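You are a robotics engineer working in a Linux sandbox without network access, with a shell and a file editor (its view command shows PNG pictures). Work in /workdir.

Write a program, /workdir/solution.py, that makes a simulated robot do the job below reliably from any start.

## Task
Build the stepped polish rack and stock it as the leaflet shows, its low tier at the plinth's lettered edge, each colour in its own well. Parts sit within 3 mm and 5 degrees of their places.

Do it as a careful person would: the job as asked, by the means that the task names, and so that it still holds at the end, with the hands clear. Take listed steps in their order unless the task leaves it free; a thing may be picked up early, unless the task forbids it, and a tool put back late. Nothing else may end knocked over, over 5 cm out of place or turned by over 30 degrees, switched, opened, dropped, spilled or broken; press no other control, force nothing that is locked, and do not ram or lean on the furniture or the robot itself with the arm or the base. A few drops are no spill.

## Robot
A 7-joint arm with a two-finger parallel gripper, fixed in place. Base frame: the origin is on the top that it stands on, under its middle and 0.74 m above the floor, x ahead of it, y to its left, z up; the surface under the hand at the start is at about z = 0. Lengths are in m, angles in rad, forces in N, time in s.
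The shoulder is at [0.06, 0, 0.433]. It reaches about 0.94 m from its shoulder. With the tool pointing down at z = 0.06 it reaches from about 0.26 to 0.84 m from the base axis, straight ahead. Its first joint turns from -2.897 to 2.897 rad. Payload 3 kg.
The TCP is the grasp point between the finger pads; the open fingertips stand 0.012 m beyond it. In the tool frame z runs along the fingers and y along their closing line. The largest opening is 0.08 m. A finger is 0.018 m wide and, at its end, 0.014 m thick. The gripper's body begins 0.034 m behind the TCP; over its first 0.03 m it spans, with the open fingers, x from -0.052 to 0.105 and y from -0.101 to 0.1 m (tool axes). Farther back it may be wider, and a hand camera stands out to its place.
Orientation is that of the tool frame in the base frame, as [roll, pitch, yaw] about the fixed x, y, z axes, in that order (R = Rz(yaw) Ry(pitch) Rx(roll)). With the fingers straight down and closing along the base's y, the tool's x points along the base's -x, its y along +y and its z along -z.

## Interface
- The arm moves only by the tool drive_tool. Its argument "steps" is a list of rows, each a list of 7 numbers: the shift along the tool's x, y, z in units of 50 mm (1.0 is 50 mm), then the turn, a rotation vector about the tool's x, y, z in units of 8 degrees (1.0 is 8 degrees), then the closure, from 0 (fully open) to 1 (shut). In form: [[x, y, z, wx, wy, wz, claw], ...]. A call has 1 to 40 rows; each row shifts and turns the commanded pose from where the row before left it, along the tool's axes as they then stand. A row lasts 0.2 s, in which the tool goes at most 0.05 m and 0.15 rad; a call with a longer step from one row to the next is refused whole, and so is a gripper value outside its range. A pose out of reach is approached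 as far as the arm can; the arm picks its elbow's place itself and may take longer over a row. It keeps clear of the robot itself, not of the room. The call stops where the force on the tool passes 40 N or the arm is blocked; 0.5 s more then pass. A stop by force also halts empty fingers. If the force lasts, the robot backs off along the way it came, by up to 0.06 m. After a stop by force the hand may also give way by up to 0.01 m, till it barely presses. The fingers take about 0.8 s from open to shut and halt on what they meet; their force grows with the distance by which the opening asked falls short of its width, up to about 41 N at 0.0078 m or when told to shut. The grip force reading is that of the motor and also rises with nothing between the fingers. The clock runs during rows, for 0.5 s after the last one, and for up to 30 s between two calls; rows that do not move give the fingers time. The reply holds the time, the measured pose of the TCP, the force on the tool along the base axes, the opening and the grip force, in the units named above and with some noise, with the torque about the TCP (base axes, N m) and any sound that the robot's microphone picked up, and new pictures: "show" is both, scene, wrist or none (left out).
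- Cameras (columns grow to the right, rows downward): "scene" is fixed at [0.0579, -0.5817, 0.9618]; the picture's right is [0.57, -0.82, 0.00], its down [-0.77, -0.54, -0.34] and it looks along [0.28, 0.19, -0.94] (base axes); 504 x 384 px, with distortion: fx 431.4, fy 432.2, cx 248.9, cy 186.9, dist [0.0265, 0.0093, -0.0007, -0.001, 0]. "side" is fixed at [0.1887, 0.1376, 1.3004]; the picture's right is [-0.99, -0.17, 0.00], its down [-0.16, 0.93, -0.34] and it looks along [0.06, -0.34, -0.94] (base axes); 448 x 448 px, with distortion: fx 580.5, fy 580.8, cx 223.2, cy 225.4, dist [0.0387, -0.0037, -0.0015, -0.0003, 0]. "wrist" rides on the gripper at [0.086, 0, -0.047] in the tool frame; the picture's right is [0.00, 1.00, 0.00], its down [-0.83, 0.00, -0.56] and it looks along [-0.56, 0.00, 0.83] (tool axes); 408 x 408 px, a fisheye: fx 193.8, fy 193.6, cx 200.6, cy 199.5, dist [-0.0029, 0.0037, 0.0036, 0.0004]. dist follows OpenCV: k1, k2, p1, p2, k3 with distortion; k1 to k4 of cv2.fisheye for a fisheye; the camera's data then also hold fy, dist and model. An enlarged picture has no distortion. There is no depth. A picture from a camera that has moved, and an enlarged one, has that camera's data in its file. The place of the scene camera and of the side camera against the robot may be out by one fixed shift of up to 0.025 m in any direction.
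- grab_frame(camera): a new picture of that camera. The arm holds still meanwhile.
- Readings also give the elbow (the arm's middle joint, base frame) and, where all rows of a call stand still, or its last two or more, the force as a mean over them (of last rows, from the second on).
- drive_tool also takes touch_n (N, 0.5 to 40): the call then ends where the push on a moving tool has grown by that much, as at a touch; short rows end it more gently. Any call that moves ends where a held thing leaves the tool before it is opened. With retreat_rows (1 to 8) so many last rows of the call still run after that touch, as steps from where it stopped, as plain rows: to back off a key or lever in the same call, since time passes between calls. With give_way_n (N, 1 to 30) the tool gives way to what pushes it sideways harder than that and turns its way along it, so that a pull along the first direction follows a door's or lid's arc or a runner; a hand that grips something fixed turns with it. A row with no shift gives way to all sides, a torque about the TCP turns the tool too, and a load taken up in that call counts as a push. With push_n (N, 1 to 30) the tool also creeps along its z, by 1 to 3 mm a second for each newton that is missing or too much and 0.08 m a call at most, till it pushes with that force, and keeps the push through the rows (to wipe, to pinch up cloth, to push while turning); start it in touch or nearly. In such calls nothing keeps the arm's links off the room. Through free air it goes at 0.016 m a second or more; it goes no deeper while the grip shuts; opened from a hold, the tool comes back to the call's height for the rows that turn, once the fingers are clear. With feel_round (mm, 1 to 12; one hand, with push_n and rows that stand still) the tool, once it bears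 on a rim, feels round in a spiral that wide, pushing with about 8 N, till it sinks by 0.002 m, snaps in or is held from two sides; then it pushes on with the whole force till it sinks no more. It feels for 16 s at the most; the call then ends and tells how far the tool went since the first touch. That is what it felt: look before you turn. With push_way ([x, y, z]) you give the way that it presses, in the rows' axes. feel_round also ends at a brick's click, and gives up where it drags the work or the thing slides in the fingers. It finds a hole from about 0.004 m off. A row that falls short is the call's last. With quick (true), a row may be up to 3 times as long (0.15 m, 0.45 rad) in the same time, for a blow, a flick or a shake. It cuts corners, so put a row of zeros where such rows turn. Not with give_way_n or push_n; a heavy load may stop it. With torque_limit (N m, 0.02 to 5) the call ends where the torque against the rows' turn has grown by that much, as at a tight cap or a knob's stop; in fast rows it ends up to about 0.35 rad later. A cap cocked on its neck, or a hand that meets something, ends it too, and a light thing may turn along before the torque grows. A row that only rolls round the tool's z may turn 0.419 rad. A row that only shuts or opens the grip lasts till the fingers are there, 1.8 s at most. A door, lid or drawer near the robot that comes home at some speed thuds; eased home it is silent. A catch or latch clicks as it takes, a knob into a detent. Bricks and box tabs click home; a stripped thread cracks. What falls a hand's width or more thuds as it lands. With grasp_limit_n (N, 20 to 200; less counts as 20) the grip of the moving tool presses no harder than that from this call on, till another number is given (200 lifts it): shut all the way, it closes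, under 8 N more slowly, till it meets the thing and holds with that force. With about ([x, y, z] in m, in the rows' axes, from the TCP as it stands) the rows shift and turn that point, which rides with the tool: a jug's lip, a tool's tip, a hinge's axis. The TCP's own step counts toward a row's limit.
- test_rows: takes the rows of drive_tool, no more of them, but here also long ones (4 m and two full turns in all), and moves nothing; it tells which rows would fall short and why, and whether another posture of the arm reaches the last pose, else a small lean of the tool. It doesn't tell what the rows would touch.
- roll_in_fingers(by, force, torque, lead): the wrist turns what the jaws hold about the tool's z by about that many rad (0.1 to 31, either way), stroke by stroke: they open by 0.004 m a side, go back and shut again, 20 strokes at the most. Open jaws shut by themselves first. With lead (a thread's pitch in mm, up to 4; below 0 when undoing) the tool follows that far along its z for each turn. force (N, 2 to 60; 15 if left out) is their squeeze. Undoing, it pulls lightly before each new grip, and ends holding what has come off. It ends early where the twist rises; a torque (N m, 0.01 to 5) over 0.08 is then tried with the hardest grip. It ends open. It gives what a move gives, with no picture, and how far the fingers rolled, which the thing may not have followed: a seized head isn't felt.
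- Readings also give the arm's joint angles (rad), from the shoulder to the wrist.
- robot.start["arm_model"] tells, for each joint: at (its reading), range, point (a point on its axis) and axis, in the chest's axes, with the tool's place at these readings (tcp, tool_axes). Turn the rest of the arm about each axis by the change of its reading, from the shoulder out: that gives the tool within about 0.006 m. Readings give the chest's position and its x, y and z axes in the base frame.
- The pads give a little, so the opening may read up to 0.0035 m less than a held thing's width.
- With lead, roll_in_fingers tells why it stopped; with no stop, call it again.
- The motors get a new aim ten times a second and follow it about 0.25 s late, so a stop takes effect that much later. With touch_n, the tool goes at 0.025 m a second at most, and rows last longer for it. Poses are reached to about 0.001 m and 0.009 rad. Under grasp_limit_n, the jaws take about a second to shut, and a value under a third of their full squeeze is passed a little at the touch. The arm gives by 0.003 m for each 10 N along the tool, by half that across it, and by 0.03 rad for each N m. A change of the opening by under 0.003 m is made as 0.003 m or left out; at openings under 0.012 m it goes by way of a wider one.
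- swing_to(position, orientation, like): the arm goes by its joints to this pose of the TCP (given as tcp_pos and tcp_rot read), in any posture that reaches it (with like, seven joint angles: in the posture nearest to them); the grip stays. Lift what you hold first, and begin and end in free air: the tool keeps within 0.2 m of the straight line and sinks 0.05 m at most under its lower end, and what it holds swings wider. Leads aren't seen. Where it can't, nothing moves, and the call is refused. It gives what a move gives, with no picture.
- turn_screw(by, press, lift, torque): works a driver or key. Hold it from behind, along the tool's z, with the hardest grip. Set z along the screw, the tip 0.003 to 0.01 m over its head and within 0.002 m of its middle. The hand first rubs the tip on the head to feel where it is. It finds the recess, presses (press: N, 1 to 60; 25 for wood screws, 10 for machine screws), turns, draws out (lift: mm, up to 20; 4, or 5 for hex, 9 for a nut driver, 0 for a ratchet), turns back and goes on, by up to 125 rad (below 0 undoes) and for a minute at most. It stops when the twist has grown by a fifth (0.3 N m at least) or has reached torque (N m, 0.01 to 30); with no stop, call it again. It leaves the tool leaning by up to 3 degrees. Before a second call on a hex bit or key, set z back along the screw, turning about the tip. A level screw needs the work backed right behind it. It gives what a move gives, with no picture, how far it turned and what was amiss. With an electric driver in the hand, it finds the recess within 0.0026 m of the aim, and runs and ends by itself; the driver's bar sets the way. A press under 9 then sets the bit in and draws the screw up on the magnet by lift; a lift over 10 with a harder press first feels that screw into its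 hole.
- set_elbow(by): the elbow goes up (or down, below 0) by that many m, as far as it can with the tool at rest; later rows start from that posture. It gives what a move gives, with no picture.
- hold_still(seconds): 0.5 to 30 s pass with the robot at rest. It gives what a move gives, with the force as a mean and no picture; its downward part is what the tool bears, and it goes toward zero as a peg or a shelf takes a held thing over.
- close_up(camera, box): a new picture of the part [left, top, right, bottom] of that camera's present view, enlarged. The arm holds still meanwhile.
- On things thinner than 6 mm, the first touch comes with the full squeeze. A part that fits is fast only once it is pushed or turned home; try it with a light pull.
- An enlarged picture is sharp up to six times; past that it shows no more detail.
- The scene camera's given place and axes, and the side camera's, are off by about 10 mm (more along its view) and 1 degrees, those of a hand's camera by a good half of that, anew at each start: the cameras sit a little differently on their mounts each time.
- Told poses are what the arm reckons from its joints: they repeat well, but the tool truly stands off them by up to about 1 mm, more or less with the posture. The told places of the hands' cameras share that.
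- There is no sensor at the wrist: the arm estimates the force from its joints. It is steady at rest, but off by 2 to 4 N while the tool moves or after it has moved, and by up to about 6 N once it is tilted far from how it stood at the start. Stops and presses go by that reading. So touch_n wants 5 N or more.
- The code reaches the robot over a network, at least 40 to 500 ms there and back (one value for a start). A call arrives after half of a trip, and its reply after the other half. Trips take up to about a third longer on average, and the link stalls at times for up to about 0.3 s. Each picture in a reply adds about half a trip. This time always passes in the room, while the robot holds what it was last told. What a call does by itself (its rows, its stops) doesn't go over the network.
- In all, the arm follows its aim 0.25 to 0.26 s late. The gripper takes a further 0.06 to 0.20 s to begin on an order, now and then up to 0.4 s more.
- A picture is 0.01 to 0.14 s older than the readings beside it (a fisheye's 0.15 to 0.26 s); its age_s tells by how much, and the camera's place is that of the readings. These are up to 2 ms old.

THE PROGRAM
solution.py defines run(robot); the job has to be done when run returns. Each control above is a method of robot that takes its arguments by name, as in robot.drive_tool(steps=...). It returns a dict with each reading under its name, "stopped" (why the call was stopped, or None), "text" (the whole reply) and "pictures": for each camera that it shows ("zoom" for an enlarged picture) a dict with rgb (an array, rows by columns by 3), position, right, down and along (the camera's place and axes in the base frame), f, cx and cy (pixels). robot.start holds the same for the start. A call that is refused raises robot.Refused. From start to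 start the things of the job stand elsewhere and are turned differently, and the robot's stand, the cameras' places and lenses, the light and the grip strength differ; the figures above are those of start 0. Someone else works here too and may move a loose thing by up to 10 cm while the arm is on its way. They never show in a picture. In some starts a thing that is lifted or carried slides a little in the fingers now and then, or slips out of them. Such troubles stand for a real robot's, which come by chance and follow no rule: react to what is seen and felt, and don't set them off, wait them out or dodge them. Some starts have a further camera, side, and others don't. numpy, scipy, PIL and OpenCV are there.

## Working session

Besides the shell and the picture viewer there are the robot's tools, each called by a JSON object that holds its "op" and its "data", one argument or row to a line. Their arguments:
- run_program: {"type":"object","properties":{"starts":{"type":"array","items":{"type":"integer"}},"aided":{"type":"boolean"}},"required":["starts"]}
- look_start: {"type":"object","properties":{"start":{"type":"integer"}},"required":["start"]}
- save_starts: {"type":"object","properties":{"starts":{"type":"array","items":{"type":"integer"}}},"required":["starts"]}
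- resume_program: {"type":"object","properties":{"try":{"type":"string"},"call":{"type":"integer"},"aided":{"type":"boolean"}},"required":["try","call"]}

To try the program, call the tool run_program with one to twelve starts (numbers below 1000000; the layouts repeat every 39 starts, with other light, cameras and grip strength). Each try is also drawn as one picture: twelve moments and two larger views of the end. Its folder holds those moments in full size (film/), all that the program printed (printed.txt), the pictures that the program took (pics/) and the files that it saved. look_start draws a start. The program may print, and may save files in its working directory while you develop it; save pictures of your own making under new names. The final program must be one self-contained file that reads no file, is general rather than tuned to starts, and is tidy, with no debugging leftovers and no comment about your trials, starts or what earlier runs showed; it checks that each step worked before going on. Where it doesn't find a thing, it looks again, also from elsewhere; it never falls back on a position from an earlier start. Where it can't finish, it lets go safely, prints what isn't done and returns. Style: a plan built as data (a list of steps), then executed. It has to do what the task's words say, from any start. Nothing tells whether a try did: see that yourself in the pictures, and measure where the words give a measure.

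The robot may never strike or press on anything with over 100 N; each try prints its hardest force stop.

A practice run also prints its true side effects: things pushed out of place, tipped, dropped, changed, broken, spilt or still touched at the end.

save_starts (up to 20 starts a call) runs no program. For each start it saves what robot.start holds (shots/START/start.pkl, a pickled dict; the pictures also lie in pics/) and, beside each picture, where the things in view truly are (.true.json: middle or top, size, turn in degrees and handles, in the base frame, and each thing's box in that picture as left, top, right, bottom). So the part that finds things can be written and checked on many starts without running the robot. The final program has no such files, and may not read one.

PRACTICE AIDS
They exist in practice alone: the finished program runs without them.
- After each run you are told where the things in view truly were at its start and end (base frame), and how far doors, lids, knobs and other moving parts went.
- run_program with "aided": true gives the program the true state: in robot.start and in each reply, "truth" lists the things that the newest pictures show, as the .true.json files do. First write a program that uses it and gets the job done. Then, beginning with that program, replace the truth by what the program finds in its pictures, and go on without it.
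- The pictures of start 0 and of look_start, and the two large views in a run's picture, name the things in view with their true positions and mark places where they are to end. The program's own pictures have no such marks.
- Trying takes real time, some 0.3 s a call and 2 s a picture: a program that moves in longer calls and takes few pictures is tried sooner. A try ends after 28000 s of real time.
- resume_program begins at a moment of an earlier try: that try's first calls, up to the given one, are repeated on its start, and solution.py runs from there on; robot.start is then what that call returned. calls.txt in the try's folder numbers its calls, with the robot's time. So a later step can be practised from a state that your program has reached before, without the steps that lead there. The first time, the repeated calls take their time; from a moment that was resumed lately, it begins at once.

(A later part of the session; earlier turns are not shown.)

```bash
cd /workdir && cat src/e_arm.py src/f_control.py
```

```text
# ---------------------------------------------------------------- the arm's geometry

SHOULDER = np.array([0.06, 0.0, 0.433])
UPPER_ARM = np.array([0.0825, 0.0, 0.316])
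FOREARM = np.array([-0.0825, 0.0, 0.384])
WRIST_TO_TCP = np.array([-0.088, 0.0, 0.207])
JOINT_RANGE = np.array([[-2.862, 2.862], [-1.728, 1.728], [-2.862, 2.862], [0.105, 3.037],
                        [-2.862, 2.862], [-0.576, 3.124], [-3.648, 2.077]])
HEADROOM, HEADROOM_FROM = 0.68, 0.34

# Balls that cover the links: the joint they follow, their place from the shoulder, elbow or wrist, their radius.
LINK_BALLS = [(1, 0, 0.055, 0, 0.07), (1, 0, -0.055, 0, 0.07), (1, 0, 0, 0.1, 0.07), (2, 0, 0, 0.19, 0.065),
              (2, 0.04, 0.02, 0.26, 0.07), (3, 0, 0.05, 0, 0.065), (3, 0, -0.05, 0, 0.065), (3, -0.06, 0, 0.07, 0.07),
              (3, -0.0825, 0, 0.14, 0.06), (4, 0, 0.05, -0.17, 0.055), (4, 0, 0.08, -0.09, 0.045), (4, 0, 0.065, 0, 0.06),
              (5, 0, -0.01, 0, 0.056), (5, -0.088, 0, -0.03, 0.055), (5, -0.088, 0, 0.03, 0.052), (5, -0.088, 0, 0.075, 0.047),
              (6, -0.045, -0.045, 0.082, 0.034)]

# The robot keeps the balls of its wrist and of its hand out of those round its base.
WRIST_BALLS = slice(9, None)
HAND_BALLS = np.array([[0, y, -0.084, 0.035] for y in (-0.076, 0, 0.076)] + [[0.09, 0, -0.055, 0.01]])
BASE_BALLS = np.array([[0.05, 0, 0.11, 0.107], [0.069, 0, 0.205, 0.088], [0.06, 0, 0.28, 0.066], [0.06, 0, 0.385, 0.105],
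                       [0.06, 0, 0.433, 0.12], [-0.02, 0, 0.14, 0.1]])


def spin(axis, angles):
    """Rotation matrices about y (1) or z (2) for an array of angles."""
    a, b = (2, 0) if axis == 1 else (0, 1)
    out = np.zeros(np.shape(angles) + (3, 3))
    out[..., axis, axis] = 1
    out[..., a, a] = out[..., b, b] = np.cos(angles)
    out[..., b, a] = np.sin(angles)
    out[..., a, b] = -out[..., b, a]
    return out


def forward(joints):
    """For rows of joint angles: the tool's poses and the link balls (x, y, z, radius)."""
    joints = np.atleast_2d(joints)
    axes = list(itertools.accumulate((spin(2 - k % 2, joints[:, k]) for k in range(7)), np.matmul))
    elbow = SHOULDER + axes[2] @ UPPER_ARM
    wrist = elbow + axes[3] @ FOREARM
    origins = [SHOULDER] * 3 + [elbow, wrist, wrist, wrist + axes[5] @ (WRIST_TO_TCP * EX)]
    balls = np.zeros((len(joints), len(LINK_BALLS), 4))
    for k, (joint, *place, radius) in enumerate(LINK_BALLS):
        balls[:, k, :3], balls[:, k, 3] = origins[joint] + axes[joint] @ place, radius
    poses = np.tile(np.eye(4), (len(joints), 1, 1))
    poses[:, :3, :3], poses[:, :3, 3] = axes[6], wrist + axes[5] @ WRIST_TO_TCP
    return poses, balls


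def postures(pose):
    """All the joint angles, finely sampled, that put the tool at the pose."""
    q7 = np.arange(*JOINT_RANGE[6], 0.008)
    hand = pose[:3, :3] @ spin(2, -q7)
    span = pose[:3, 3] - hand @ WRIST_TO_TCP - SHOULDER
    upper, lower = np.linalg.norm(UPPER_ARM), np.linalg.norm(FOREARM)
    crook = math.atan2(UPPER_ARM[0], UPPER_ARM[2]) - math.atan2(FOREARM[0], FOREARM[2])
    found = []
    with np.errstate(invalid="ignore"):
        q4 = crook + np.arccos((dot(span, span) - upper ** 2 - lower ** 2) / (2 * upper * lower))
        in_forearm = spin(1, -q4) @ UPPER_ARM + FOREARM
        in_hand = np.einsum("nij,ni->nj", hand, span)
        opening = np.arccos(in_forearm[:, 2] / np.hypot(in_hand[:, 0], in_hand[:, 2]))
        for sign in (1, -1):
            q6 = wrap(sign * opening - np.arctan2(in_hand[:, 0], in_hand[:, 2]))
            rolled = np.einsum("nij,nj->ni", spin(1, q6), in_hand) * np.sign(in_forearm[:, :1])
            q5 = np.arctan2(-rolled[:, 1], rolled[:, 0])
            arm = hand @ spin(1, -q6) @ spin(2, -q5) @ spin(1, -q4)
            for flip in (1, -1):
                found.append(np.c_[np.arctan2(flip * arm[:, 1, 2], flip * arm[:, 0, 2]), flip * np.arccos(arm[:, 2, 2]),
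                                   np.arctan2(flip * arm[:, 2, 1], -flip * arm[:, 2, 0]), q4, q5, q6, q7])
    found = np.vstack(found)
    return found[((found > JOINT_RANGE[:, 0] + 0.02) & (found < JOINT_RANGE[:, 1] - 0.02)).all(1)]


def strain(joints):
    """How awkward postures are: twisted upper arm or forearm, joints near their stops."""
    room = np.minimum(joints - JOINT_RANGE[:, 0], JOINT_RANGE[:, 1] - joints)
    near_stops = np.maximum(0, 1 - room / np.array([0.4, 0.4, 0.4, 0.12, 0.4, 0.4, 0.3])) ** 2
    swivel = np.sin(joints[..., 1]) * np.sin(joints[..., 2])
    return 3 * near_stops.sum(-1) + 0.5 * joints[..., 2] ** 2 + 4 * swivel ** 2 + 0.15 * joints[..., 4] ** 2


def follow(joints, poses):
    """The postures that the arm passes through, from joints on, as its tool follows the poses; or None
    if it cannot, or only by whirling a joint."""
    passed = [joints]
    for pose in poses:
        length, angle = gap(forward(joints)[0][0], pose)
        for _ in range(10):
            tools = forward(joints + 1e-5 * np.eye(8, 7, -1))[0]
            miss = offset(tools[0], pose)
            if np.abs(miss).max() < 0.001:
                break
            steps = inverse(tools[0]) @ tools[1:] * 1e5
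            rates = np.c_[steps[:, :3, 3], steps[:, 2, 1], steps[:, 0, 2], steps[:, 1, 0]]
            for _ in range(2):
                wanted = joints + rates @ np.linalg.solve(rates.T @ rates + 1e-5 * np.eye(6), miss)
                rates[(wanted < JOINT_RANGE[:, 0]) | (wanted > JOINT_RANGE[:, 1])] = 0
            joints = np.clip(wanted, *JOINT_RANGE.T)
        else:
            return None
        if np.abs(joints - passed[-1]).max() > 0.02 + 11 * length + 3 * angle:
            return None
        passed.append(joints)
    return np.array(passed)


def between(start, end, length=0.03, angle=0.15):
    """Poses at even steps along the straight way from start (left out) to end."""
    six = offset(start, end)
    count = max(1, math.ceil(np.linalg.norm(six[:3]) / length), math.ceil(np.linalg.norm(six[3:]) / angle))
    return [start @ nudge(six * (k + 1) / count) for k in range(count)]


def aim(place, azimuth, pitch=0.0, roll=0.0):
    """The tool pointing down with its camera towards azimuth; pitch above zero lifts the camera's side."""
    return level(*place, azimuth) @ turn(EX * math.pi) @ turn(EY * pitch) @ turn(EX * roll)


# ---------------------------------------------------------------- clearance

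PALM = [box((-0.022, 0.022), (-0.088, 0.088), (-0.064, -0.034)), box((-0.024, 0.024), (-0.096, 0.096), (-0.064, -0.0365)),
        box((-0.026, 0.026), (-0.102, 0.102), (-0.064, -0.041)), box((-0.033, 0.033), (-0.104, 0.104), (-0.1, -0.058)), box((-0.053, 0), (-0.02, 0.02), (-0.1, -0.043)),
        box((0.072, 0.096), (-0.014, 0.014), (-0.06, -0.04)), box((0.08, 0.106), (-0.014, 0.014), (-0.075, -0.054)),
        box((0.02, 0.09), (-0.009, 0.009), (-0.11, -0.06))]
STAND = [box((-0.2, 0.148), (-0.132, 0.217), (0.068, 0.101)), box((-0.13, 0.1), (-0.11, 0.15), (0, 0.07)),
         box((-0.195, -0.105), (0.115, 0.205), (0.1, 1.5))]
BALK_SIZE = np.array([0.012, 0.012, 0.02, 0.12, 0.12, 0.4])
COMPASS = circle(1, 0, 24)[:, :2]


def fingers(opening):
    return [box((-half, half), (sign * opening / 2, sign * (opening / 2 + thick)), along) for sign in (1, -1)
            for half, thick, along in ((0.008, 0.0142, (-0.006, 0.011)), (0.01, 0.02, (-0.018, -0.006)), (0.011, 0.027, (-0.034, -0.018)))]


def hand(opening, *loads):
    """The hand's solids in the tool's axes, with those of loads: pairs of a pose in these axes and boxes."""
    return Solids([(np.eye(4), PALM + fingers(opening)), *loads])


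def fingertips(opening):
    return np.array(list(itertools.product((-0.009, 0.009), (-opening / 2 - 0.014, opening / 2 + 0.014), [0.012])))


PALM_CORNERS = Shape("palm", PALM).corners


class Room:
    """What the arm must keep clear of: things, its stand, the top, all that lies far from the known ground,
    and whatever hangs overhead along the wall behind the leaflet. Balks are tool poses that did not work out."""

    def __init__(self, bodies, ground, balks):
        self.balks = balks
        self.things = Solids([(np.eye(4), STAND)] + [(b.pose, b.shape.solids) for b in bodies])
        self.bounds = np.maximum((np.array(ground)[:, :2] @ COMPASS.T).max(0) + 0.21, COMPASS @ SHOULDER[:2] + 0.25)
        self.eaves = COMPASS, COMPASS @ SHOULDER[:2] + HEADROOM_FROM
        for leaflet in (b for b in bodies if b.shape is LEAFLET):
            back = unit(leaflet.pose[:2, 1])[None]
            self.eaves = back, back @ leaflet.pose[:2, 3] - 0.1

    def hand_gap(self, solids, pose):
        corners = carry(pose, PALM_CORNERS)
        return min(self.things.gap_to(solids, pose), corners[:, 2].min() - TRAY_FLOOR,
                   (self.bounds - corners[:, :2] @ COMPASS.T).min())

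    def arm_gaps(self, joints):
        """For rows of joint angles, the least gap of the links to anything."""
        poses, balls = forward(joints)
        centres, radii = balls[..., :3], balls[..., 3]
        overhead = np.maximum(HEADROOM - centres[..., 2], (self.eaves[1] - centres[..., :2] @ self.eaves[0].T).min(2)) - radii
        around = (self.bounds - centres[..., :2] @ COMPASS.T).min(2) - radii
        outer = np.hstack([balls[:, WRIST_BALLS], np.tile(HAND_BALLS, (len(poses), 1, 1))])
        outer[:, -len(HAND_BALLS):, :3] = HAND_BALLS[:, :3] @ poses[:, :3, :3].transpose(0, 2, 1) + poses[:, None, :3, 3]
        to_base = np.linalg.norm(outer[:, :, None, :3] - BASE_BALLS[:, :3], axis=3) - outer[..., 3:] - BASE_BALLS[:, 3]
        return np.minimum.reduce([self.things.gap_to_balls(balls), to_base.min((1, 2)),
                                  np.minimum.reduce([overhead, around, centres[..., 2] - radii - TRAY_FLOOR]).min(1)])

    def gap_along(self, joints, solids):
        return min(self.arm_gaps(joints).min(), *(self.hand_gap(solids, pose) for pose in forward(joints)[0]))

    def posture(self, route, near=None):
        """The cost of the best posture from which the tool can follow a route, and the joints at the route's end."""
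        def effort(joints):
            return strain(joints) + (0 if near is None else 0.08 * np.abs(joints - near).sum(-1))

        balked = 4 * sum(any(np.abs(offset(pose, balk) / BALK_SIZE).max() < 1 for pose in route) for balk in self.balks)
        options = postures(route[0])
        options = options[np.argsort(effort(options))][:360:6]
        best = math.inf, None
        if len(options):
            costs = effort(options) + crowding(self.arm_gaps(options))
            poses = [pose for start, end in zip(route, route[1:]) for pose in between(start, end)]
            for index in np.argsort(costs)[:3]:
                passed = follow(options[index], poses) if costs[index] < best[0] - 0.5 else None
                cost = math.inf if passed is None else effort(passed).max() + crowding(self.arm_gaps(passed).min())
                if cost < best[0]:
                    best = float(cost), passed[-1]
        return best[0] + balked, best[1]


def crowding(gap, ample=0.02):
    """The cost of passing something with this gap."""
    return np.where(gap < MM, math.inf, 4 * np.maximum(0, 1 - gap / ample) ** 3)


# ---------------------------------------------------------------- commanding the robot

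WIDEST = 0.08


class Trouble(Exception):
    """Something did not go as planned; the step that met it is tried again."""
    weight = 1


class Absence(Trouble):
    """A thing was not found in a thorough search."""
    weight = 3


class Impasse(Trouble):
    """There is no way to go on with a step as things stand."""
    weight = 6


class Hindrance(Trouble):
    """The arm did not get to where it was sent."""


class Arm:
    """The robot's controls in terms of poses, with its latest readings."""

    def __init__(self, robot):
        self.robot = robot
        self.mount = Body(None, np.eye(4))
        self.claw = 0.0
        self.holding = None
        self._note(robot.start, None)

    def _note(self, reply, goal):
        self.pose = shift(*reply["tcp_pos"])
        self.pose[:3, :3] = Rotation.from_euler("xyz", reply["tcp_rot"]).as_matrix()
        self.joints = np.array(reply["joint angles"], float)
        self.opening = float(reply["gripper_width"])
        self.stopped = reply["stopped"]
        shortfall = np.max(np.array(gap(self.pose, goal)) / (1.5 * MM, 0.015)) if goal is not None else math.inf
        self.goal = self.pose if self.stopped or shortfall > 1 else goal
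        if self.holding is not None and (self.opening < self.holding / 3 or "left the tool" in (self.stopped or "")):
            self.holding = None
            raise Trouble("the part slipped out of the fingers")
        if "blocked" in (self.stopped or "") or (goal is not None and not self.stopped and shortfall > 3):
            raise Hindrance(f"the arm falls short ({self.stopped or 'out of reach'})")
        return not self.stopped

    def swing(self, joints, pose=None, splits=2):
        """Goes by the joints to a posture: in halves if the robot finds no way there, and at last by rows."""
        pose = forward(joints)[0][0] if pose is None else pose
        angles = Rotation.from_matrix(pose[:3, :3]).as_euler("xyz")
        try:
            reply = self.robot.swing_to(position=pose[:3, 3].tolist(), orientation=angles.tolist(), like=joints.tolist())
        except self.robot.Refused:
            if splits:
                self.swing((self.joints + joints) / 2, None, splits - 1)
                self.swing(joints, pose, splits - 1)
            else:
                self.move(*forward(np.linspace(self.joints, joints, 8)[1:-1])[0], pose)
        else:
            if not self._note(reply, pose):
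                raise Hindrance(f"the arm was held up ({self.stopped})")

    def drive(self, *route, stride=0.025, **options):
        """Moves straight from pose to pose; tells whether the tool got through without a stop."""
        poses = [self.goal]
        for pose in route:
            if max(gap(poses[-1], pose)) > 0.02 * MM:
                poses += between(poses[-1], pose, stride, 4 * stride)
        rows = [offset(a, b) / np.repeat([0.05, 8 * DEG], 3) for a, b in zip(poses, poses[1:])]
        for first in range(0, len(rows), 40):
            steps = [row.tolist() + [self.claw] for row in rows[first:first + 40]]
            if not self._note(self.robot.drive_tool(steps=steps, **options), poses[first + len(steps)]):
                return False
        return True

    def move(self, *route, **options):
        """Like drive, where a stop means trouble."""
        if not self.drive(*route, **options):
            raise Hindrance(f"the hand was held up ({self.stopped})")

    def set_fingers(self, opening):
        claw, self.holding = float(np.clip(1 - opening / WIDEST, 0, 1)), None
        if claw != self.claw:
            self.claw = claw
            self._note(self.robot.drive_tool(steps=[[0.0] * 6 + [claw]]), self.goal)

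    def look(self, points=(), field=0.07):
        """A whole picture, then enlarged ones that cover the points with fields about that wide."""
        self._note(self.robot.hold_still(seconds=0.5), self.goal)
        whole = View(self.robot.grab_frame(camera="wrist")["pictures"]["wrist"], self.opening, self.mount)
        return [whole] + self.zoom(whole, points, field)

    def zoom(self, whole, points, field=0.07):
        views = []
        for point in points:
            pixel = whole.pixels(point)
            if whole.framed(pixel, 10) and not any(view.framed(view.pixels(point), 70) for view in views):
                half = np.clip(whole.focal[0] * field / 2 / np.linalg.norm(point - whole.pose[:3, 3]), 30, 75)
                centre = np.clip(pixel, half, whole.size - half)
                reply = self.robot.close_up(camera="wrist", box=[int(v) for v in np.r_[centre - half, centre + half]])
                views.append(View(reply["pictures"]["zoom"], self.opening, self.mount))
        return views
```

```bash
cd /workdir && cat src/g_plan.py src/h_bench.py
```

```text
# ---------------------------------------------------------------- ways to hold the parts

@dataclass(eq=False)
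class Grasp:
    """The tool's pose in a part's axes, the width it holds, the opening it comes with, what speaks against it, whether
    it is too rough to fit the part with, how far short it may be taken, whether the part may roll in it, and the
    pose that it settles into once the part is lifted, if that is another."""
    pose: np.ndarray
    width: float
    opening: float
    cost: float
    rough: bool = False
    spare: float = 4.5 * MM
    rolls: bool = False
    settles: np.ndarray = None

    @property
    def settled(self):
        return self if self.settles is None else replace(self, pose=self.settles, settles=None)


@dataclass(eq=False)
class Pinch:
    """Points by which a part can be pinched however it lies: the direction across the part there (along it if it is
    round), its width, and how far past such a point the fingertips should reach and have to."""
    points: list
    axis: np.ndarray
    width: float
    bites: tuple
    round: bool = False


@dataclass(eq=False)
class Kind:
    """How one kind of part is handled: its usual grasps, its pinches, the turns that leave it alike, the ways to set it
    down in groups that are each a move further from being fitted, how deep it goes in, where it waits over its seat,
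    its points that are worth a close look, how far (degrees) it tends to turn between the pads, and the leans at which
    it can stay in its seat."""
    shape: Shape
    grasps: list
    pinches: list
    twins: list
    stances: list
    depth: float
    hover: tuple
    marks: list
    play: tuple
    wobble: tuple = (0,)


def spins(count, *rests):
    return [turn(EZ * 2 * math.pi * k / count) @ rest for k in range(count) for rest in rests or [np.eye(4)]]


def leaning(place, azimuth, pitch=0, roll=0):
    return aim(place, azimuth * DEG, pitch * DEG, roll * DEG)


def downhill(tool):
    """The steepest way down in the plane of the pads."""
    return unit(tool[2, 1] * tool[:3, 1] - EZ)


def backed_off(tool, distance=0.032):
    """The tool drawn back as steeply as its pads allow, or along its fingers if these lean far."""
    onward = downhill(tool) if tool[:3, 2] @ downhill(tool) > math.cos(41 * DEG) else tool[:3, 2]
    return shift(*-distance * onward) @ tool


def biting(point, closing, pitch, bite):
    """The tool that closes along a direction and comes down on a point, with its lowest fingertips that far past it."""
    up = unit(EZ - closing[2] * closing)
    tool = np.eye(4)
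    tool[:3, :3] = np.c_[np.cross(up, closing), closing, -up] @ turn(EY * pitch * DEG)[:3, :3]
    tip = 0.012 * tool[:3, 2]
    return shift(*point - tip + (tip @ up - (carry(tool, fingertips(0)) @ up).min() - bite) * up) @ tool


def improvised(kind, pose):
    """Grasps made up for a part as it lies."""
    own, floor = Solids([(pose, kind.shape.solids)]), kind.shape.underside(pose) - 0.3 * MM
    for pinch in kind.pinches:
        axis, opening, (ample, least) = pose[:3, :3] @ pinch.axis, min(pinch.width + 0.011, WIDEST), np.array(pinch.bites) * MM
        bare = hand(opening)
        closings = [turn(axis * roll * DEG)[:3, :3] @ unit(np.cross(EZ, axis)) for roll in (0, 12, -12, 24, -24)] if pinch.round else [axis]
        closings = [sign * c for c in closings for sign in (1, -1) if abs(axis[2] if pinch.round else c[2]) < 0.7]
        for point, closing, pitch in itertools.product(carry(pose, pinch.points), closings, (0, 14, -14, 29, -28, -33, 37, 45)):
            lowest = carry(biting(point, closing, pitch, 0), fingertips(opening))[:, 2].min()
            deepest = min(ample, (lowest - floor) / math.sqrt(1 - closing[2] ** 2))
            for bite in np.arange(deepest, least, -max(1.5 * MM, (ample - least) / 3)):
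                tool = biting(point, closing, pitch, bite)
                lever = np.linalg.norm((point - carry(pose, kind.shape.middle))[:2])
                cost = 9 + (pitch / 30) ** 2 + 8 * closing[2] ** 2 + 20 * lever + 4 * ((ample - bite) / (ample - least)) ** 2
                if all(own.gap_to(bare, backed_off(tool, distance)) > 0.5 * MM for distance in (0, 0.008)):
                    yield Grasp(inverse(pose) @ tool, pinch.width, opening, cost, kind in (TIERS, BOTTLES), bite - least, kind is RAILS)


def side_grasps():
    return [Grasp(leaning((0, 0.034, 0.088), azimuth, pitch), 2 * SIDE_HALF, 0.024, cost + (pitch / 25) ** 2)
            for azimuth, cost in ((-90, 0), (90, 1.5)) for pitch in (0, 10, -10, 20, -20, 30, -30)]


def tier_grasps():
    across = [Grasp(biting(x * MM * EX, closing, pitch, -MM), 2 * TIER_Y, 0.053, (x / 30) ** 2 + (pitch / 15) ** 2)
              for x in (0, 20, -20, 40, -40) for closing in (-EY, EY) for pitch in (0, 12, -12, 25)]
    by_wells = [Grasp(leaning((0, WELL_Y, TIER_TOP - (8.5 - abs(pitch) / 8) * MM), azimuth, pitch) @ shift(z=-0.012),
                      0.067, 0.076, 4 + (pitch / 30) ** 2, abs(pitch) > 10)
                for azimuth in (-90, 90) for pitch in (0, 8, -8, -15, -20, -25, -30)]
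    return across + by_wells


def rail_grasps():
    """A rail that is taken aslant turns nearly into line with the pads."""
    def pose(x, pitch, roll, reach):
        return leaning((x * MM, 0, BAR_HEIGHT), 0, pitch, roll) @ shift(z=-reach * MM)

    return [Grasp(pose(x, pitch, roll, reach), 2 * BAR_RADIUS, 0.014, (x / 15) ** 2 + (pitch / 8) ** 2 + (roll / 5) ** 2 + reach / 8,
                  settles=pose(x, pitch, 2 * np.sign(roll), reach))
            for x in range(-30, 46, 15) for pitch in (0, 12, -12) for roll in (0, 5, -5, 10, -10) for reach in (0, 4, 7.5)]


def bottle_grasps():
    return [Grasp(leaning((0, 0, 0.057), 0, pitch), 2 * CAP_RADIUS, 0.025, (pitch / 30) ** 2, pitch < -12) for pitch in (0, 15, -10, 30, -25)]


SIDES = Kind(
    SIDE, side_grasps(),
    [Pinch([(0, y * MM, z * MM) for y, z in ((45, 90), (0, 55), (-55, 20), (10, 14), (60, 40))], EX, 2 * SIDE_HALF, (14, 0)),
     Pinch([(0, STEP_RUN, 0.085)], EY, STEP_RUN, (4.7, 0)),
     Pinch([(0, y, STEP_TOPS[1] / 2) for y in (0.014, -0.014)], EZ, STEP_TOPS[1], (4.7, 0)),
     Pinch([(0, -0.036, STEP_TOPS[0] / 2)], EZ, STEP_TOPS[0], (4.7, 0))],
    spins(1), [spins(4), spins(12, *SIDE.falls)], SLOT_DEPTH, (0.03, 0, 0.025), [pin_foot(0), pin_foot(1)], (0.03, 2.5, 0.1))
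TIERS = Kind(
    TIER, tier_grasps(),
    [Pinch([(x * MM, 0, TIER_TOP / 2) for x in (0, 35, -35, 60, -60, 85, -85)], EY, 2 * TIER_Y, (6.5, -3)),
     Pinch([(x * MM, y * MM, TIER_TOP / 2) for x in (23, -23, 80, -80) for y in (10, -10)], EZ, TIER_TOP, (12, -2))],
    spins(1), [spins(2), spins(4, turn(EY * math.pi / 2), turn(-EY * math.pi / 2)), spins(2, *TIER.falls)],
    PIN_HEIGHT, (0, -0.01, 0.04), [(x, 0, TIER_TOP) for x in (-0.075, 0.075)], (0.5, 2.5, 0.5))
RAILS = Kind(
    RAIL, rail_grasps(),
    [Pinch([(x * MM, 0, BAR_HEIGHT) for x in (0, 25, -25, 45, -45)], EX, 2 * BAR_RADIUS, (9, 1.2), True),
     Pinch([(x, 0, z) for x in (-LEG_X, LEG_X) for z in (0.017, 0.019, 0.021)], EX, 2 * BAR_RADIUS, (7, 1.2))],
    spins(2), [spins(1), spins(12, *RAIL.falls)], LEG_DEPTH, (0, 0.01, 0.022), [(x, 0, 0.028) for x in (-LEG_X, LEG_X)], (2.5, 0.7, 0.3), (0, -5, 5))
BOTTLES = Kind(
    BOTTLE, bottle_grasps(),
    [Pinch([(0, 0, 0.05)], EZ, 2 * CAP_RADIUS, (12, 3), True), Pinch([(0, 0, 0.02)], EZ, 2 * BOTTLE_RADIUS, (10, 3), True)],
    spins(24), [spins(1), spins(12, BOTTLE.rests[1])], WELL_DEPTH, (0, 0, 0.025), [(0, 0, 0.03)], (0.3, 0.6, 0.3))


# ---------------------------------------------------------------- the plan

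@dataclass(eq=False)
class Step:
    """A part to be fitted. Each mate names a host, a point of the host, and the point of the part that goes there."""
    name: str
    kind: Kind
    mates: list
    colour: str = ""

    @property
    def sort(self):
        return self.kind.shape, self.colour

    @property
    def hosts(self):
        return list(dict.fromkeys(host for host, _, _ in self.mates))

    @property
    def needs(self):
        """The steps that must be done first; among the rails and among the bottles the order is free."""
        return [step.name for step in PLAN[:PLAN.index(self)] if step.kind is not self.kind or self.kind in (SIDES, TIERS)]


TIER_NAMES = ["low tier", "middle tier", "top tier"]
SIDE_PLACES = {"left side": -SIDE_X, "right side": SIDE_X}
COLOURS = [["red", "orange", "yellow"], ["green", "teal", "blue"], ["purple", "pink", "black"]]

PLAN = (
    [Step(name, SIDES, [("plinth", (x, y, PLINTH_TOP - SLOT_DEPTH), (0, y, 0)) for y in (-0.06, 0.06)])
     for name, x in SIDE_PLACES.items()]
    + [Step(tier, TIERS, [(side, pin_foot(k), (x, 0, 0)) for side, x in SIDE_PLACES.items()])
       for k, tier in enumerate(TIER_NAMES)]
    + [Step(f"rail of the {tier}", RAILS, [(tier, (x, LEG_Y, TIER_TOP - LEG_DEPTH), (x, 0, 0)) for x in (-LEG_X, LEG_X)])
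       for tier in TIER_NAMES]
    + [Step(f"{colour} bottle", BOTTLES, [(tier, (x, WELL_Y, TIER_TOP - WELL_DEPTH), (0, 0, 0))], colour)
       for tier, row in zip(TIER_NAMES, COLOURS) for x, colour in zip((-WELL_X, 0, WELL_X), row)]
)

HOMES = {"plinth": np.zeros(3)}
for planned in PLAN:
    HOMES[planned.name] = np.mean([HOMES[host] + point - np.array(own) for host, point, own in planned.mates], 0)


# ---------------------------------------------------------------- what is known of the work place

# For each shape: how many there are, the least score in a sweep and the least support of a fit.
STOCK = {PLINTH: (1, 0.4, 0.7), LEAFLET: (1, 0.3, 0.7), TIER: (3, 0.55, 0.62), SIDE: (2, 0.65, 0.5), RAIL: (3, 0.85, 0.33),
         BOTTLE: (1, 0.5, 0.45)}
SORTS = [(shape, "") for shape in STOCK if shape is not BOTTLE] + [(BOTTLE, colour) for row in COLOURS for colour in row]


class Bench:
    """The things that have been seen: loose ones, the one in hand, and by name those that make up the rack."""

    def __init__(self):
        self.loose, self.held, self.built = [], None, {}
        self.fixtures, self.vacated, self.balks, self.phantoms, self.ghosts = [], [], [], [], []
        self.last_seen = {}
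        self.rack_lost, self.shaken, self.leeway = False, False, 0.04
        self.white = np.full(3, 170.0)
        self.ground = [np.array([0.39, 0.0, 0.0])]

    @property
    def bodies(self):
        return self.loose + list(self.built.values())

    def all_of(self, shape, colour=""):
        return [b for b in self.bodies + [self.held] if b and b.shape is shape and b.colour == colour]

    def missing(self):
        return [sort for sort in SORTS if len(self.all_of(*sort)) < STOCK[sort[0]][0]]

    def room(self, *without):
        self.ghosts = [b for b in self.ghosts if (b.shape, b.colour) in self.missing()]
        return Room([b for b in self.bodies + self.fixtures + self.ghosts if b not in without], self.ground, self.balks)

    def lose(self, body, lingers=True):
        """Forgets where a thing is. Till it is found again the arm keeps off its last place, if it may linger there."""
        self.last_seen[body.shape, body.colour] = body.place
        self.ghosts = [b for b in self.ghosts if (b.shape, b.colour) in self.missing()] + [replace(body)] * lingers
        self.loose = [b for b in self.loose if b is not body]
        self.built = {name: b for name, b in self.built.items() if b is not body}

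    def doubt(self, body):
        """Forgets a thing that may have been an illusion; the same is not believed a third time."""
        self.phantoms.append(body)
        self.lose(body)

    def pick_up(self, part):
        self.loose.remove(part)
        self.held = part
        self.fixtures += part.holders
        if part.pose[2, 2] > 0.99 and not part.astray:
            self.vacated.append(Body(part.shape, part.pose))

    # ---- the rack

    def seat(self, step):
        """Where a step's part belongs, going by its hosts."""
        targets = np.array([carry(self.built[host].pose, point) for host, point, _ in step.mates])
        own = np.array([point for _, _, point in step.mates])
        yaw = yaw_of(self.built[step.hosts[0]].pose)
        if len(own) > 1:
            yaw = math.atan2(*(targets[1] - targets[0])[1::-1]) - math.atan2(*(own[1] - own[0])[1::-1])
        return level(*targets.mean(0), yaw) @ shift(*-own.mean(0))

    def seated(self, step, views):
        """The step's part if the views show it in its seat, where it may lean within its play; or None."""
        seat, kind = self.seat(step), step.kind
        mouth = shift(z=kind.depth / 2)
        scene = [b for b in self.bodies if b is not self.built.get(step.name)]
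        tried = [Body(kind.shape, seat @ mouth @ turn(EX * lean * DEG) @ inverse(mouth), step.colour) for lean in kind.wobble]
        for body in tried:
            fit([Freedom([body], body.pose @ mouth, spread((1, 0.8, 0.7), (2.5, 1.5, 1)))], views, scene, (3, 2, 1.5, 1, 0.7))
        part = max(tried, key=lambda body: body.support)
        off = np.linalg.norm(offset(seat @ mouth, part.pose @ mouth)[:3] * (1, 1, 0.6))
        say("   seated?", step.name, offset(seat, part.pose) * 1000, "%.2f %.0f" % (part.support, part.evidence))
        there = part.support > (0.55 if kind is RAILS else 0.45) and off < 2.5 * MM and part.lean < (4 + max(kind.wobble)) * DEG
        return part if there and (not step.colour or colour_share(part, views, scene, self.white) > 0.1) else None

    def half_seated(self, step, views):
        """Bodies that the views may show caught on their way into the seat, by one end or by both."""
        seat, kind = self.seat(step), step.kind
        slopes = circle(kind.depth / 2 / kind.shape.corners[:, :2].max(), 0, 4)
        catches = [shift(z=kind.depth)] + [shift(z=kind.depth / 2) @ turn(slope) for slope in slopes]
        bodies = [Body(kind.shape, seat @ catch, step.colour, astray=True) for catch in catches]
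        views = [view.unexplained(self.bodies) for view in views]
        for body in bodies:
            fit([upright(body, 3, 4)], views, self.bodies, (5, 4, 2.5, 1.5, 1))
        return bodies

    def place_rack(self, pose):
        for name, body in self.built.items():
            body.pose = level(*pose[:2, 3], 0, yaw_of(pose)) @ shift(*HOMES[name])

    def fit_rack(self, views, leeway, reaches):
        """Fits the rack as one piece; tells what share of its edges then show, or one half if too few should."""
        plinth, rack = self.built["plinth"], [b for b in self.built.values() if b.shape in (PLINTH, SIDE, TIER)]
        self.place_rack(plinth.pose)
        freedom = Freedom(rack, plinth.pose, spread((leeway, leeway, 0.6), (0.03, 0.03, leeway / 3)))
        fit([freedom], views, self.bodies, reaches)
        for name, body in self.built.items():
            body.pose = plinth.pose @ shift(*HOMES[name])
        return (10 + sum(b.support * b.evidence for b in rack)) / (20 + sum(b.evidence for b in rack))

    def measure_rack(self, views, hosts=(), part=None):
        """Finds the rack near its known place, past a part in front of it, and the hosts within their play;
        notes if it is not there."""
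        views = [view.screened(part.pose, part.shape) if part else view for view in views]
        before = self.built["plinth"].pose
        share = self.fit_rack(views, 1, (2.5, 1.5, 1))
        if share < 0.65:
            near = self.built["plinth"].pose
            wider = self.fit_rack(views, 5, (8, 6, 4, 2.5, 1.5, 1))
            if wider > max(share + 0.1, 0.55):
                share = wider
            else:
                self.place_rack(near)
        say("   rack share %.2f of %.0f" % (share, sum(b.evidence for b in self.built.values() if b.shape in (PLINTH, SIDE, TIER))))
        self.rack_lost = share < 0.45
        if self.rack_lost:
            self.place_rack(before)
        elif hosts:
            fit([upright(self.built[name], (0.5, 0.5, 0.2), (0.1, 0.1, 0.3)) for name in hosts], views, self.bodies, (1.5, 1, 0.7, 0.7))

    def find_rack(self, views):
        """Looks for the rack, as far as it is built, all round its last place."""
        self.measure_rack(views)
        if self.rack_lost:
            before = self.built["plinth"].pose
            whole = Shape("rack", [solid + HOMES[name] for name, b in self.built.items() for solid in b.shape.screens])
            for name, body in self.built.items():
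                whole.include(body.shape, HOMES[name])
            for pose, _ in Chart(wide(views), before[:3, 3], 0.2, self.white).sweep(whole, np.eye(4), "", 4):
                self.place_rack(min((pose @ end for end in spins(2)), key=lambda pose: gap(before, pose)[1]))
                self.measure_rack(views)
                if not self.rack_lost:
                    self.ground += list(carry(self.built["plinth"].pose, PLINTH.corners))
                    return
            self.place_rack(before)

    # ---- loose things

    def settle(self, shape, colour, pose, views):
        """The body that fits the views best near a pose, on the top or on a tray."""
        scene = [b for b in self.bodies if np.linalg.norm(b.place - pose[:3, 3]) < 0.3]
        ends = spins(2) if shape is TIER else [shift(x) for x in (0, -0.006, 0.006)] if shape is RAIL else spins(1)
        floors = [TRAY_FLOOR] if shape is RAIL and pose[2, 2] > 0.9 else [0, TRAY_FLOOR]
        tried = [Body(shape, shape.lowered(pose, floor) @ end, colour) for floor in floors for end in ends]
        for body in tried:
            fit([upright(body, (4, 4, 0.3), (0.05, 0.05, 3))], views, scene + body.holders, (5, 4, 2.5, 1.5, 1))
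        return max(tried, key=lambda body: body.support)

    def refitted(self, part, shape, views, reaches):
        """A copy of a loose part, fitted afresh to the views."""
        scene = [b for b in self.bodies if b is not part] + part.holders
        floors = [0, TRAY_FLOOR] if part.shape is BOTTLE and not part.views else [part.shape.underside(part.pose)]
        leeway = (4, 3) if part.views else ((4, 4, 0.5), (0.1, 0.1, 3))
        strays = (0, -0.006, 0.006, -0.012, 0.012) if shape is RAIL.close else (0,)
        tried = [Body(shape, shape.lowered(part.pose, floor) @ shift(stray), part.colour) for floor in floors for stray in strays]
        for body in tried:
            fit([upright(body, *leeway)], views + list(part.views), scene, reaches)
            judge(body, views, scene + [body])
        return max(tried, key=lambda body: body.support - 10 * np.linalg.norm((body.place - part.place)[:2]))

    def confirm(self, part, views):
        """Fits a part to near views; tells whether it is there, and forgets it if not."""
        body = self.refitted(part, part.shape.close, views, (6, 4, 2.5, 1.5, 1, 0.7))
        others = [b for b in self.bodies if b is not part]
        there = body.support > 0.4 and (not part.colour or colour_share(body, views, others, self.white) > 0.1)
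        say("   confirm", (body.place - part.place) * 1000, "%.2f" % body.support, part.colour and "%.2f" % colour_share(body, views, others, self.white))
        if there:
            part.pose = body.pose
        else:
            self.doubt(part)
        return there

    def review(self, views, but=None):
        """Checks the loose things near the camera and forgets those that the views show to be gone."""
        for part in [b for b in self.loose if b.shape is not LEAFLET and b is not but]:
            if min(np.linalg.norm((part.place - view.pose[:3, 3])[:2]) for view in views) < 0.2:
                body = self.refitted(part, part.shape, views, (4, 2.5, 1.5))
                say("   review", part.shape.name, part.colour, (body.place - part.place) * 1000, "%.2f %.0f" % (body.support, body.evidence))
                if body.support < 0.25 and body.evidence > 0.3 * len(part.shape.samples):
                    self.lose(part)

    def admit(self, body, views, least_support):
        """Takes a body for a missing thing, if it is a good likeness and nothing else is known to be there."""
        disproved = sum(b.shape is body.shape and np.linalg.norm(b.place - body.place) < 0.008 for b in self.phantoms) > 1
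        if (body.support > least_support and (body.shape, body.colour) in self.missing() and not disproved and not overlap(body, self.bodies)
                and (not body.colour or colour_share(body, views, self.bodies, self.white) > 0.15)):
            self.loose.append(body)

    def discover(self, views, centre, reach, sorts=SORTS, sure=0.0):
        """Adds the missing things that the views show resting in their usual way within reach of a centre."""
        sorts = [sort for sort in self.missing() if sort in sorts]
        chart = Chart(wide(views), centre, reach, self.white, 0.27 if (LEAFLET, "") in sorts else 0.14)
        for shape, colour in sorts:
            count, least_score, least_support = STOCK[shape]
            found = [(score, self.settle(shape, colour, pose, views)) for rest in shape.rests
                     for pose, score in chart.sweep(shape, rest, colour, count + 1) if score > 0.75 * least_score]
            for score, body in sorted(found, key=lambda pair: -pair[0] - pair[1].support):
                self.admit(body, views, max(least_support + max(0, least_score - score), sure))

    def rummage(self, views, centre, reach, sort):
        """Bodies of a sort that the views may show within reach of a centre, however they lie or lean; the likeliest first."""
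        (shape, colour), clue = sort, sort[0].clue
        scene = [b for b in self.bodies if np.linalg.norm((b.place - centre)[:2]) < reach + 0.15]
        solids = Solids([(b.pose, b.shape.screens) for b in scene])
        top = max([0.06] + [carry(b.pose, b.shape.corners)[:, 2].max() + 0.02 for b in scene if b.shape in (TIER, SIDE)])
        views = [view.unexplained(scene) for view in views]
        chart = Chart(wide(views), centre, reach, self.white, 0.11, scene)
        guesses = [guess for lean in clue.leans for floor in np.arange(-0.004, top, 0.012 if clue is shape else 0.008)
                   for guess in chart.sweep(clue, clue.lowered(lean @ shift(*-clue.middle), floor), colour, 2)]

        def plausible(body, leeway):
            depth = min(shape.underside(body.pose), solids.gap_to(Solids([(np.eye(4), shape.screens)]), body.pose))
            return -leeway < depth < 0.016 + leeway and not overlap(body, scene)

        bodies, begun = [], []
        for pose, score in sorted(guesses, key=lambda guess: -guess[1]):
            ends = carry(pose, clue.corners)
            if len(bodies) > 160 or any(np.linalg.norm(ends - other, axis=1).max() < 0.012 for other in begun):
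                continue
            begun.append(ends)
            for body in (Body(shape, pose @ setting, colour, astray=True) for setting in shape.settings):
                if plausible(body, 0.012):
                    fit([upright(body, 5, 8)], views, scene, (6, 5, 4, 2.5, 1.5, 1))
                    bodies.append(body)
                    body.rank, body.score = len(begun), score  # DEV
        return sorted((body for body in bodies if plausible(body, 0.005)), key=lambda body: -body.merit)

    def add_landmarks(self, view):
        """Adds the plinth and the tiers that one view shows, however far off the camera's told pose is."""
        chart = Chart([view], view.pose[:3, 3], 0.42, self.white)
        for shape, floor in ((PLINTH, 0), (TIER, TRAY_FLOOR)):
            count, least_score, least_support = STOCK[shape]
            for pose, score in chart.sweep(shape, np.eye(4), "", count):
                body = Body(shape, shift(z=floor) @ pose)
                if score > least_score and (shape, "") in self.missing() and not overlap(body, self.bodies):
                    trial = Body(shape, body.pose)
                    fit([upright(trial, (10, 10, 12), (1, 1, 3))], [view], (), (6, 4, 2.5, 1.5, 1))
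                    if trial.support > least_support:
                        self.loose.append(body)

    def calibrate(self, views, mount, reaches):
        """Finds how the camera sits on the hand from the plinth and the tiers, and what white looks like."""
        marks = [b for b in self.bodies if b.shape in (PLINTH, TIER)]
        for body in marks:
            body.pose = level(*body.pose[:2, 3], 0 if body.shape is PLINTH else TRAY_FLOOR, yaw_of(body.pose))
        fit([upright(b, (20, 20, 0.3 if b.shape is PLINTH else 2), (0.05, 0.05, 5)) for b in marks], views, self.bodies, reaches, mount)
        spots = [carry(b.pose, (x, y, TIER_TOP)) for b in self.all_of(TIER) for x in (-0.07, -0.0235, 0.0235, 0.07) for y in (-0.006, 0.006)]
        if spots:
            shown = [view.colours(view.pixels(np.array(spots)))[view.sees(np.array(spots), self.bodies)] for view in views]
            self.white = np.median(np.vstack(shown + [self.white]), 0)
```

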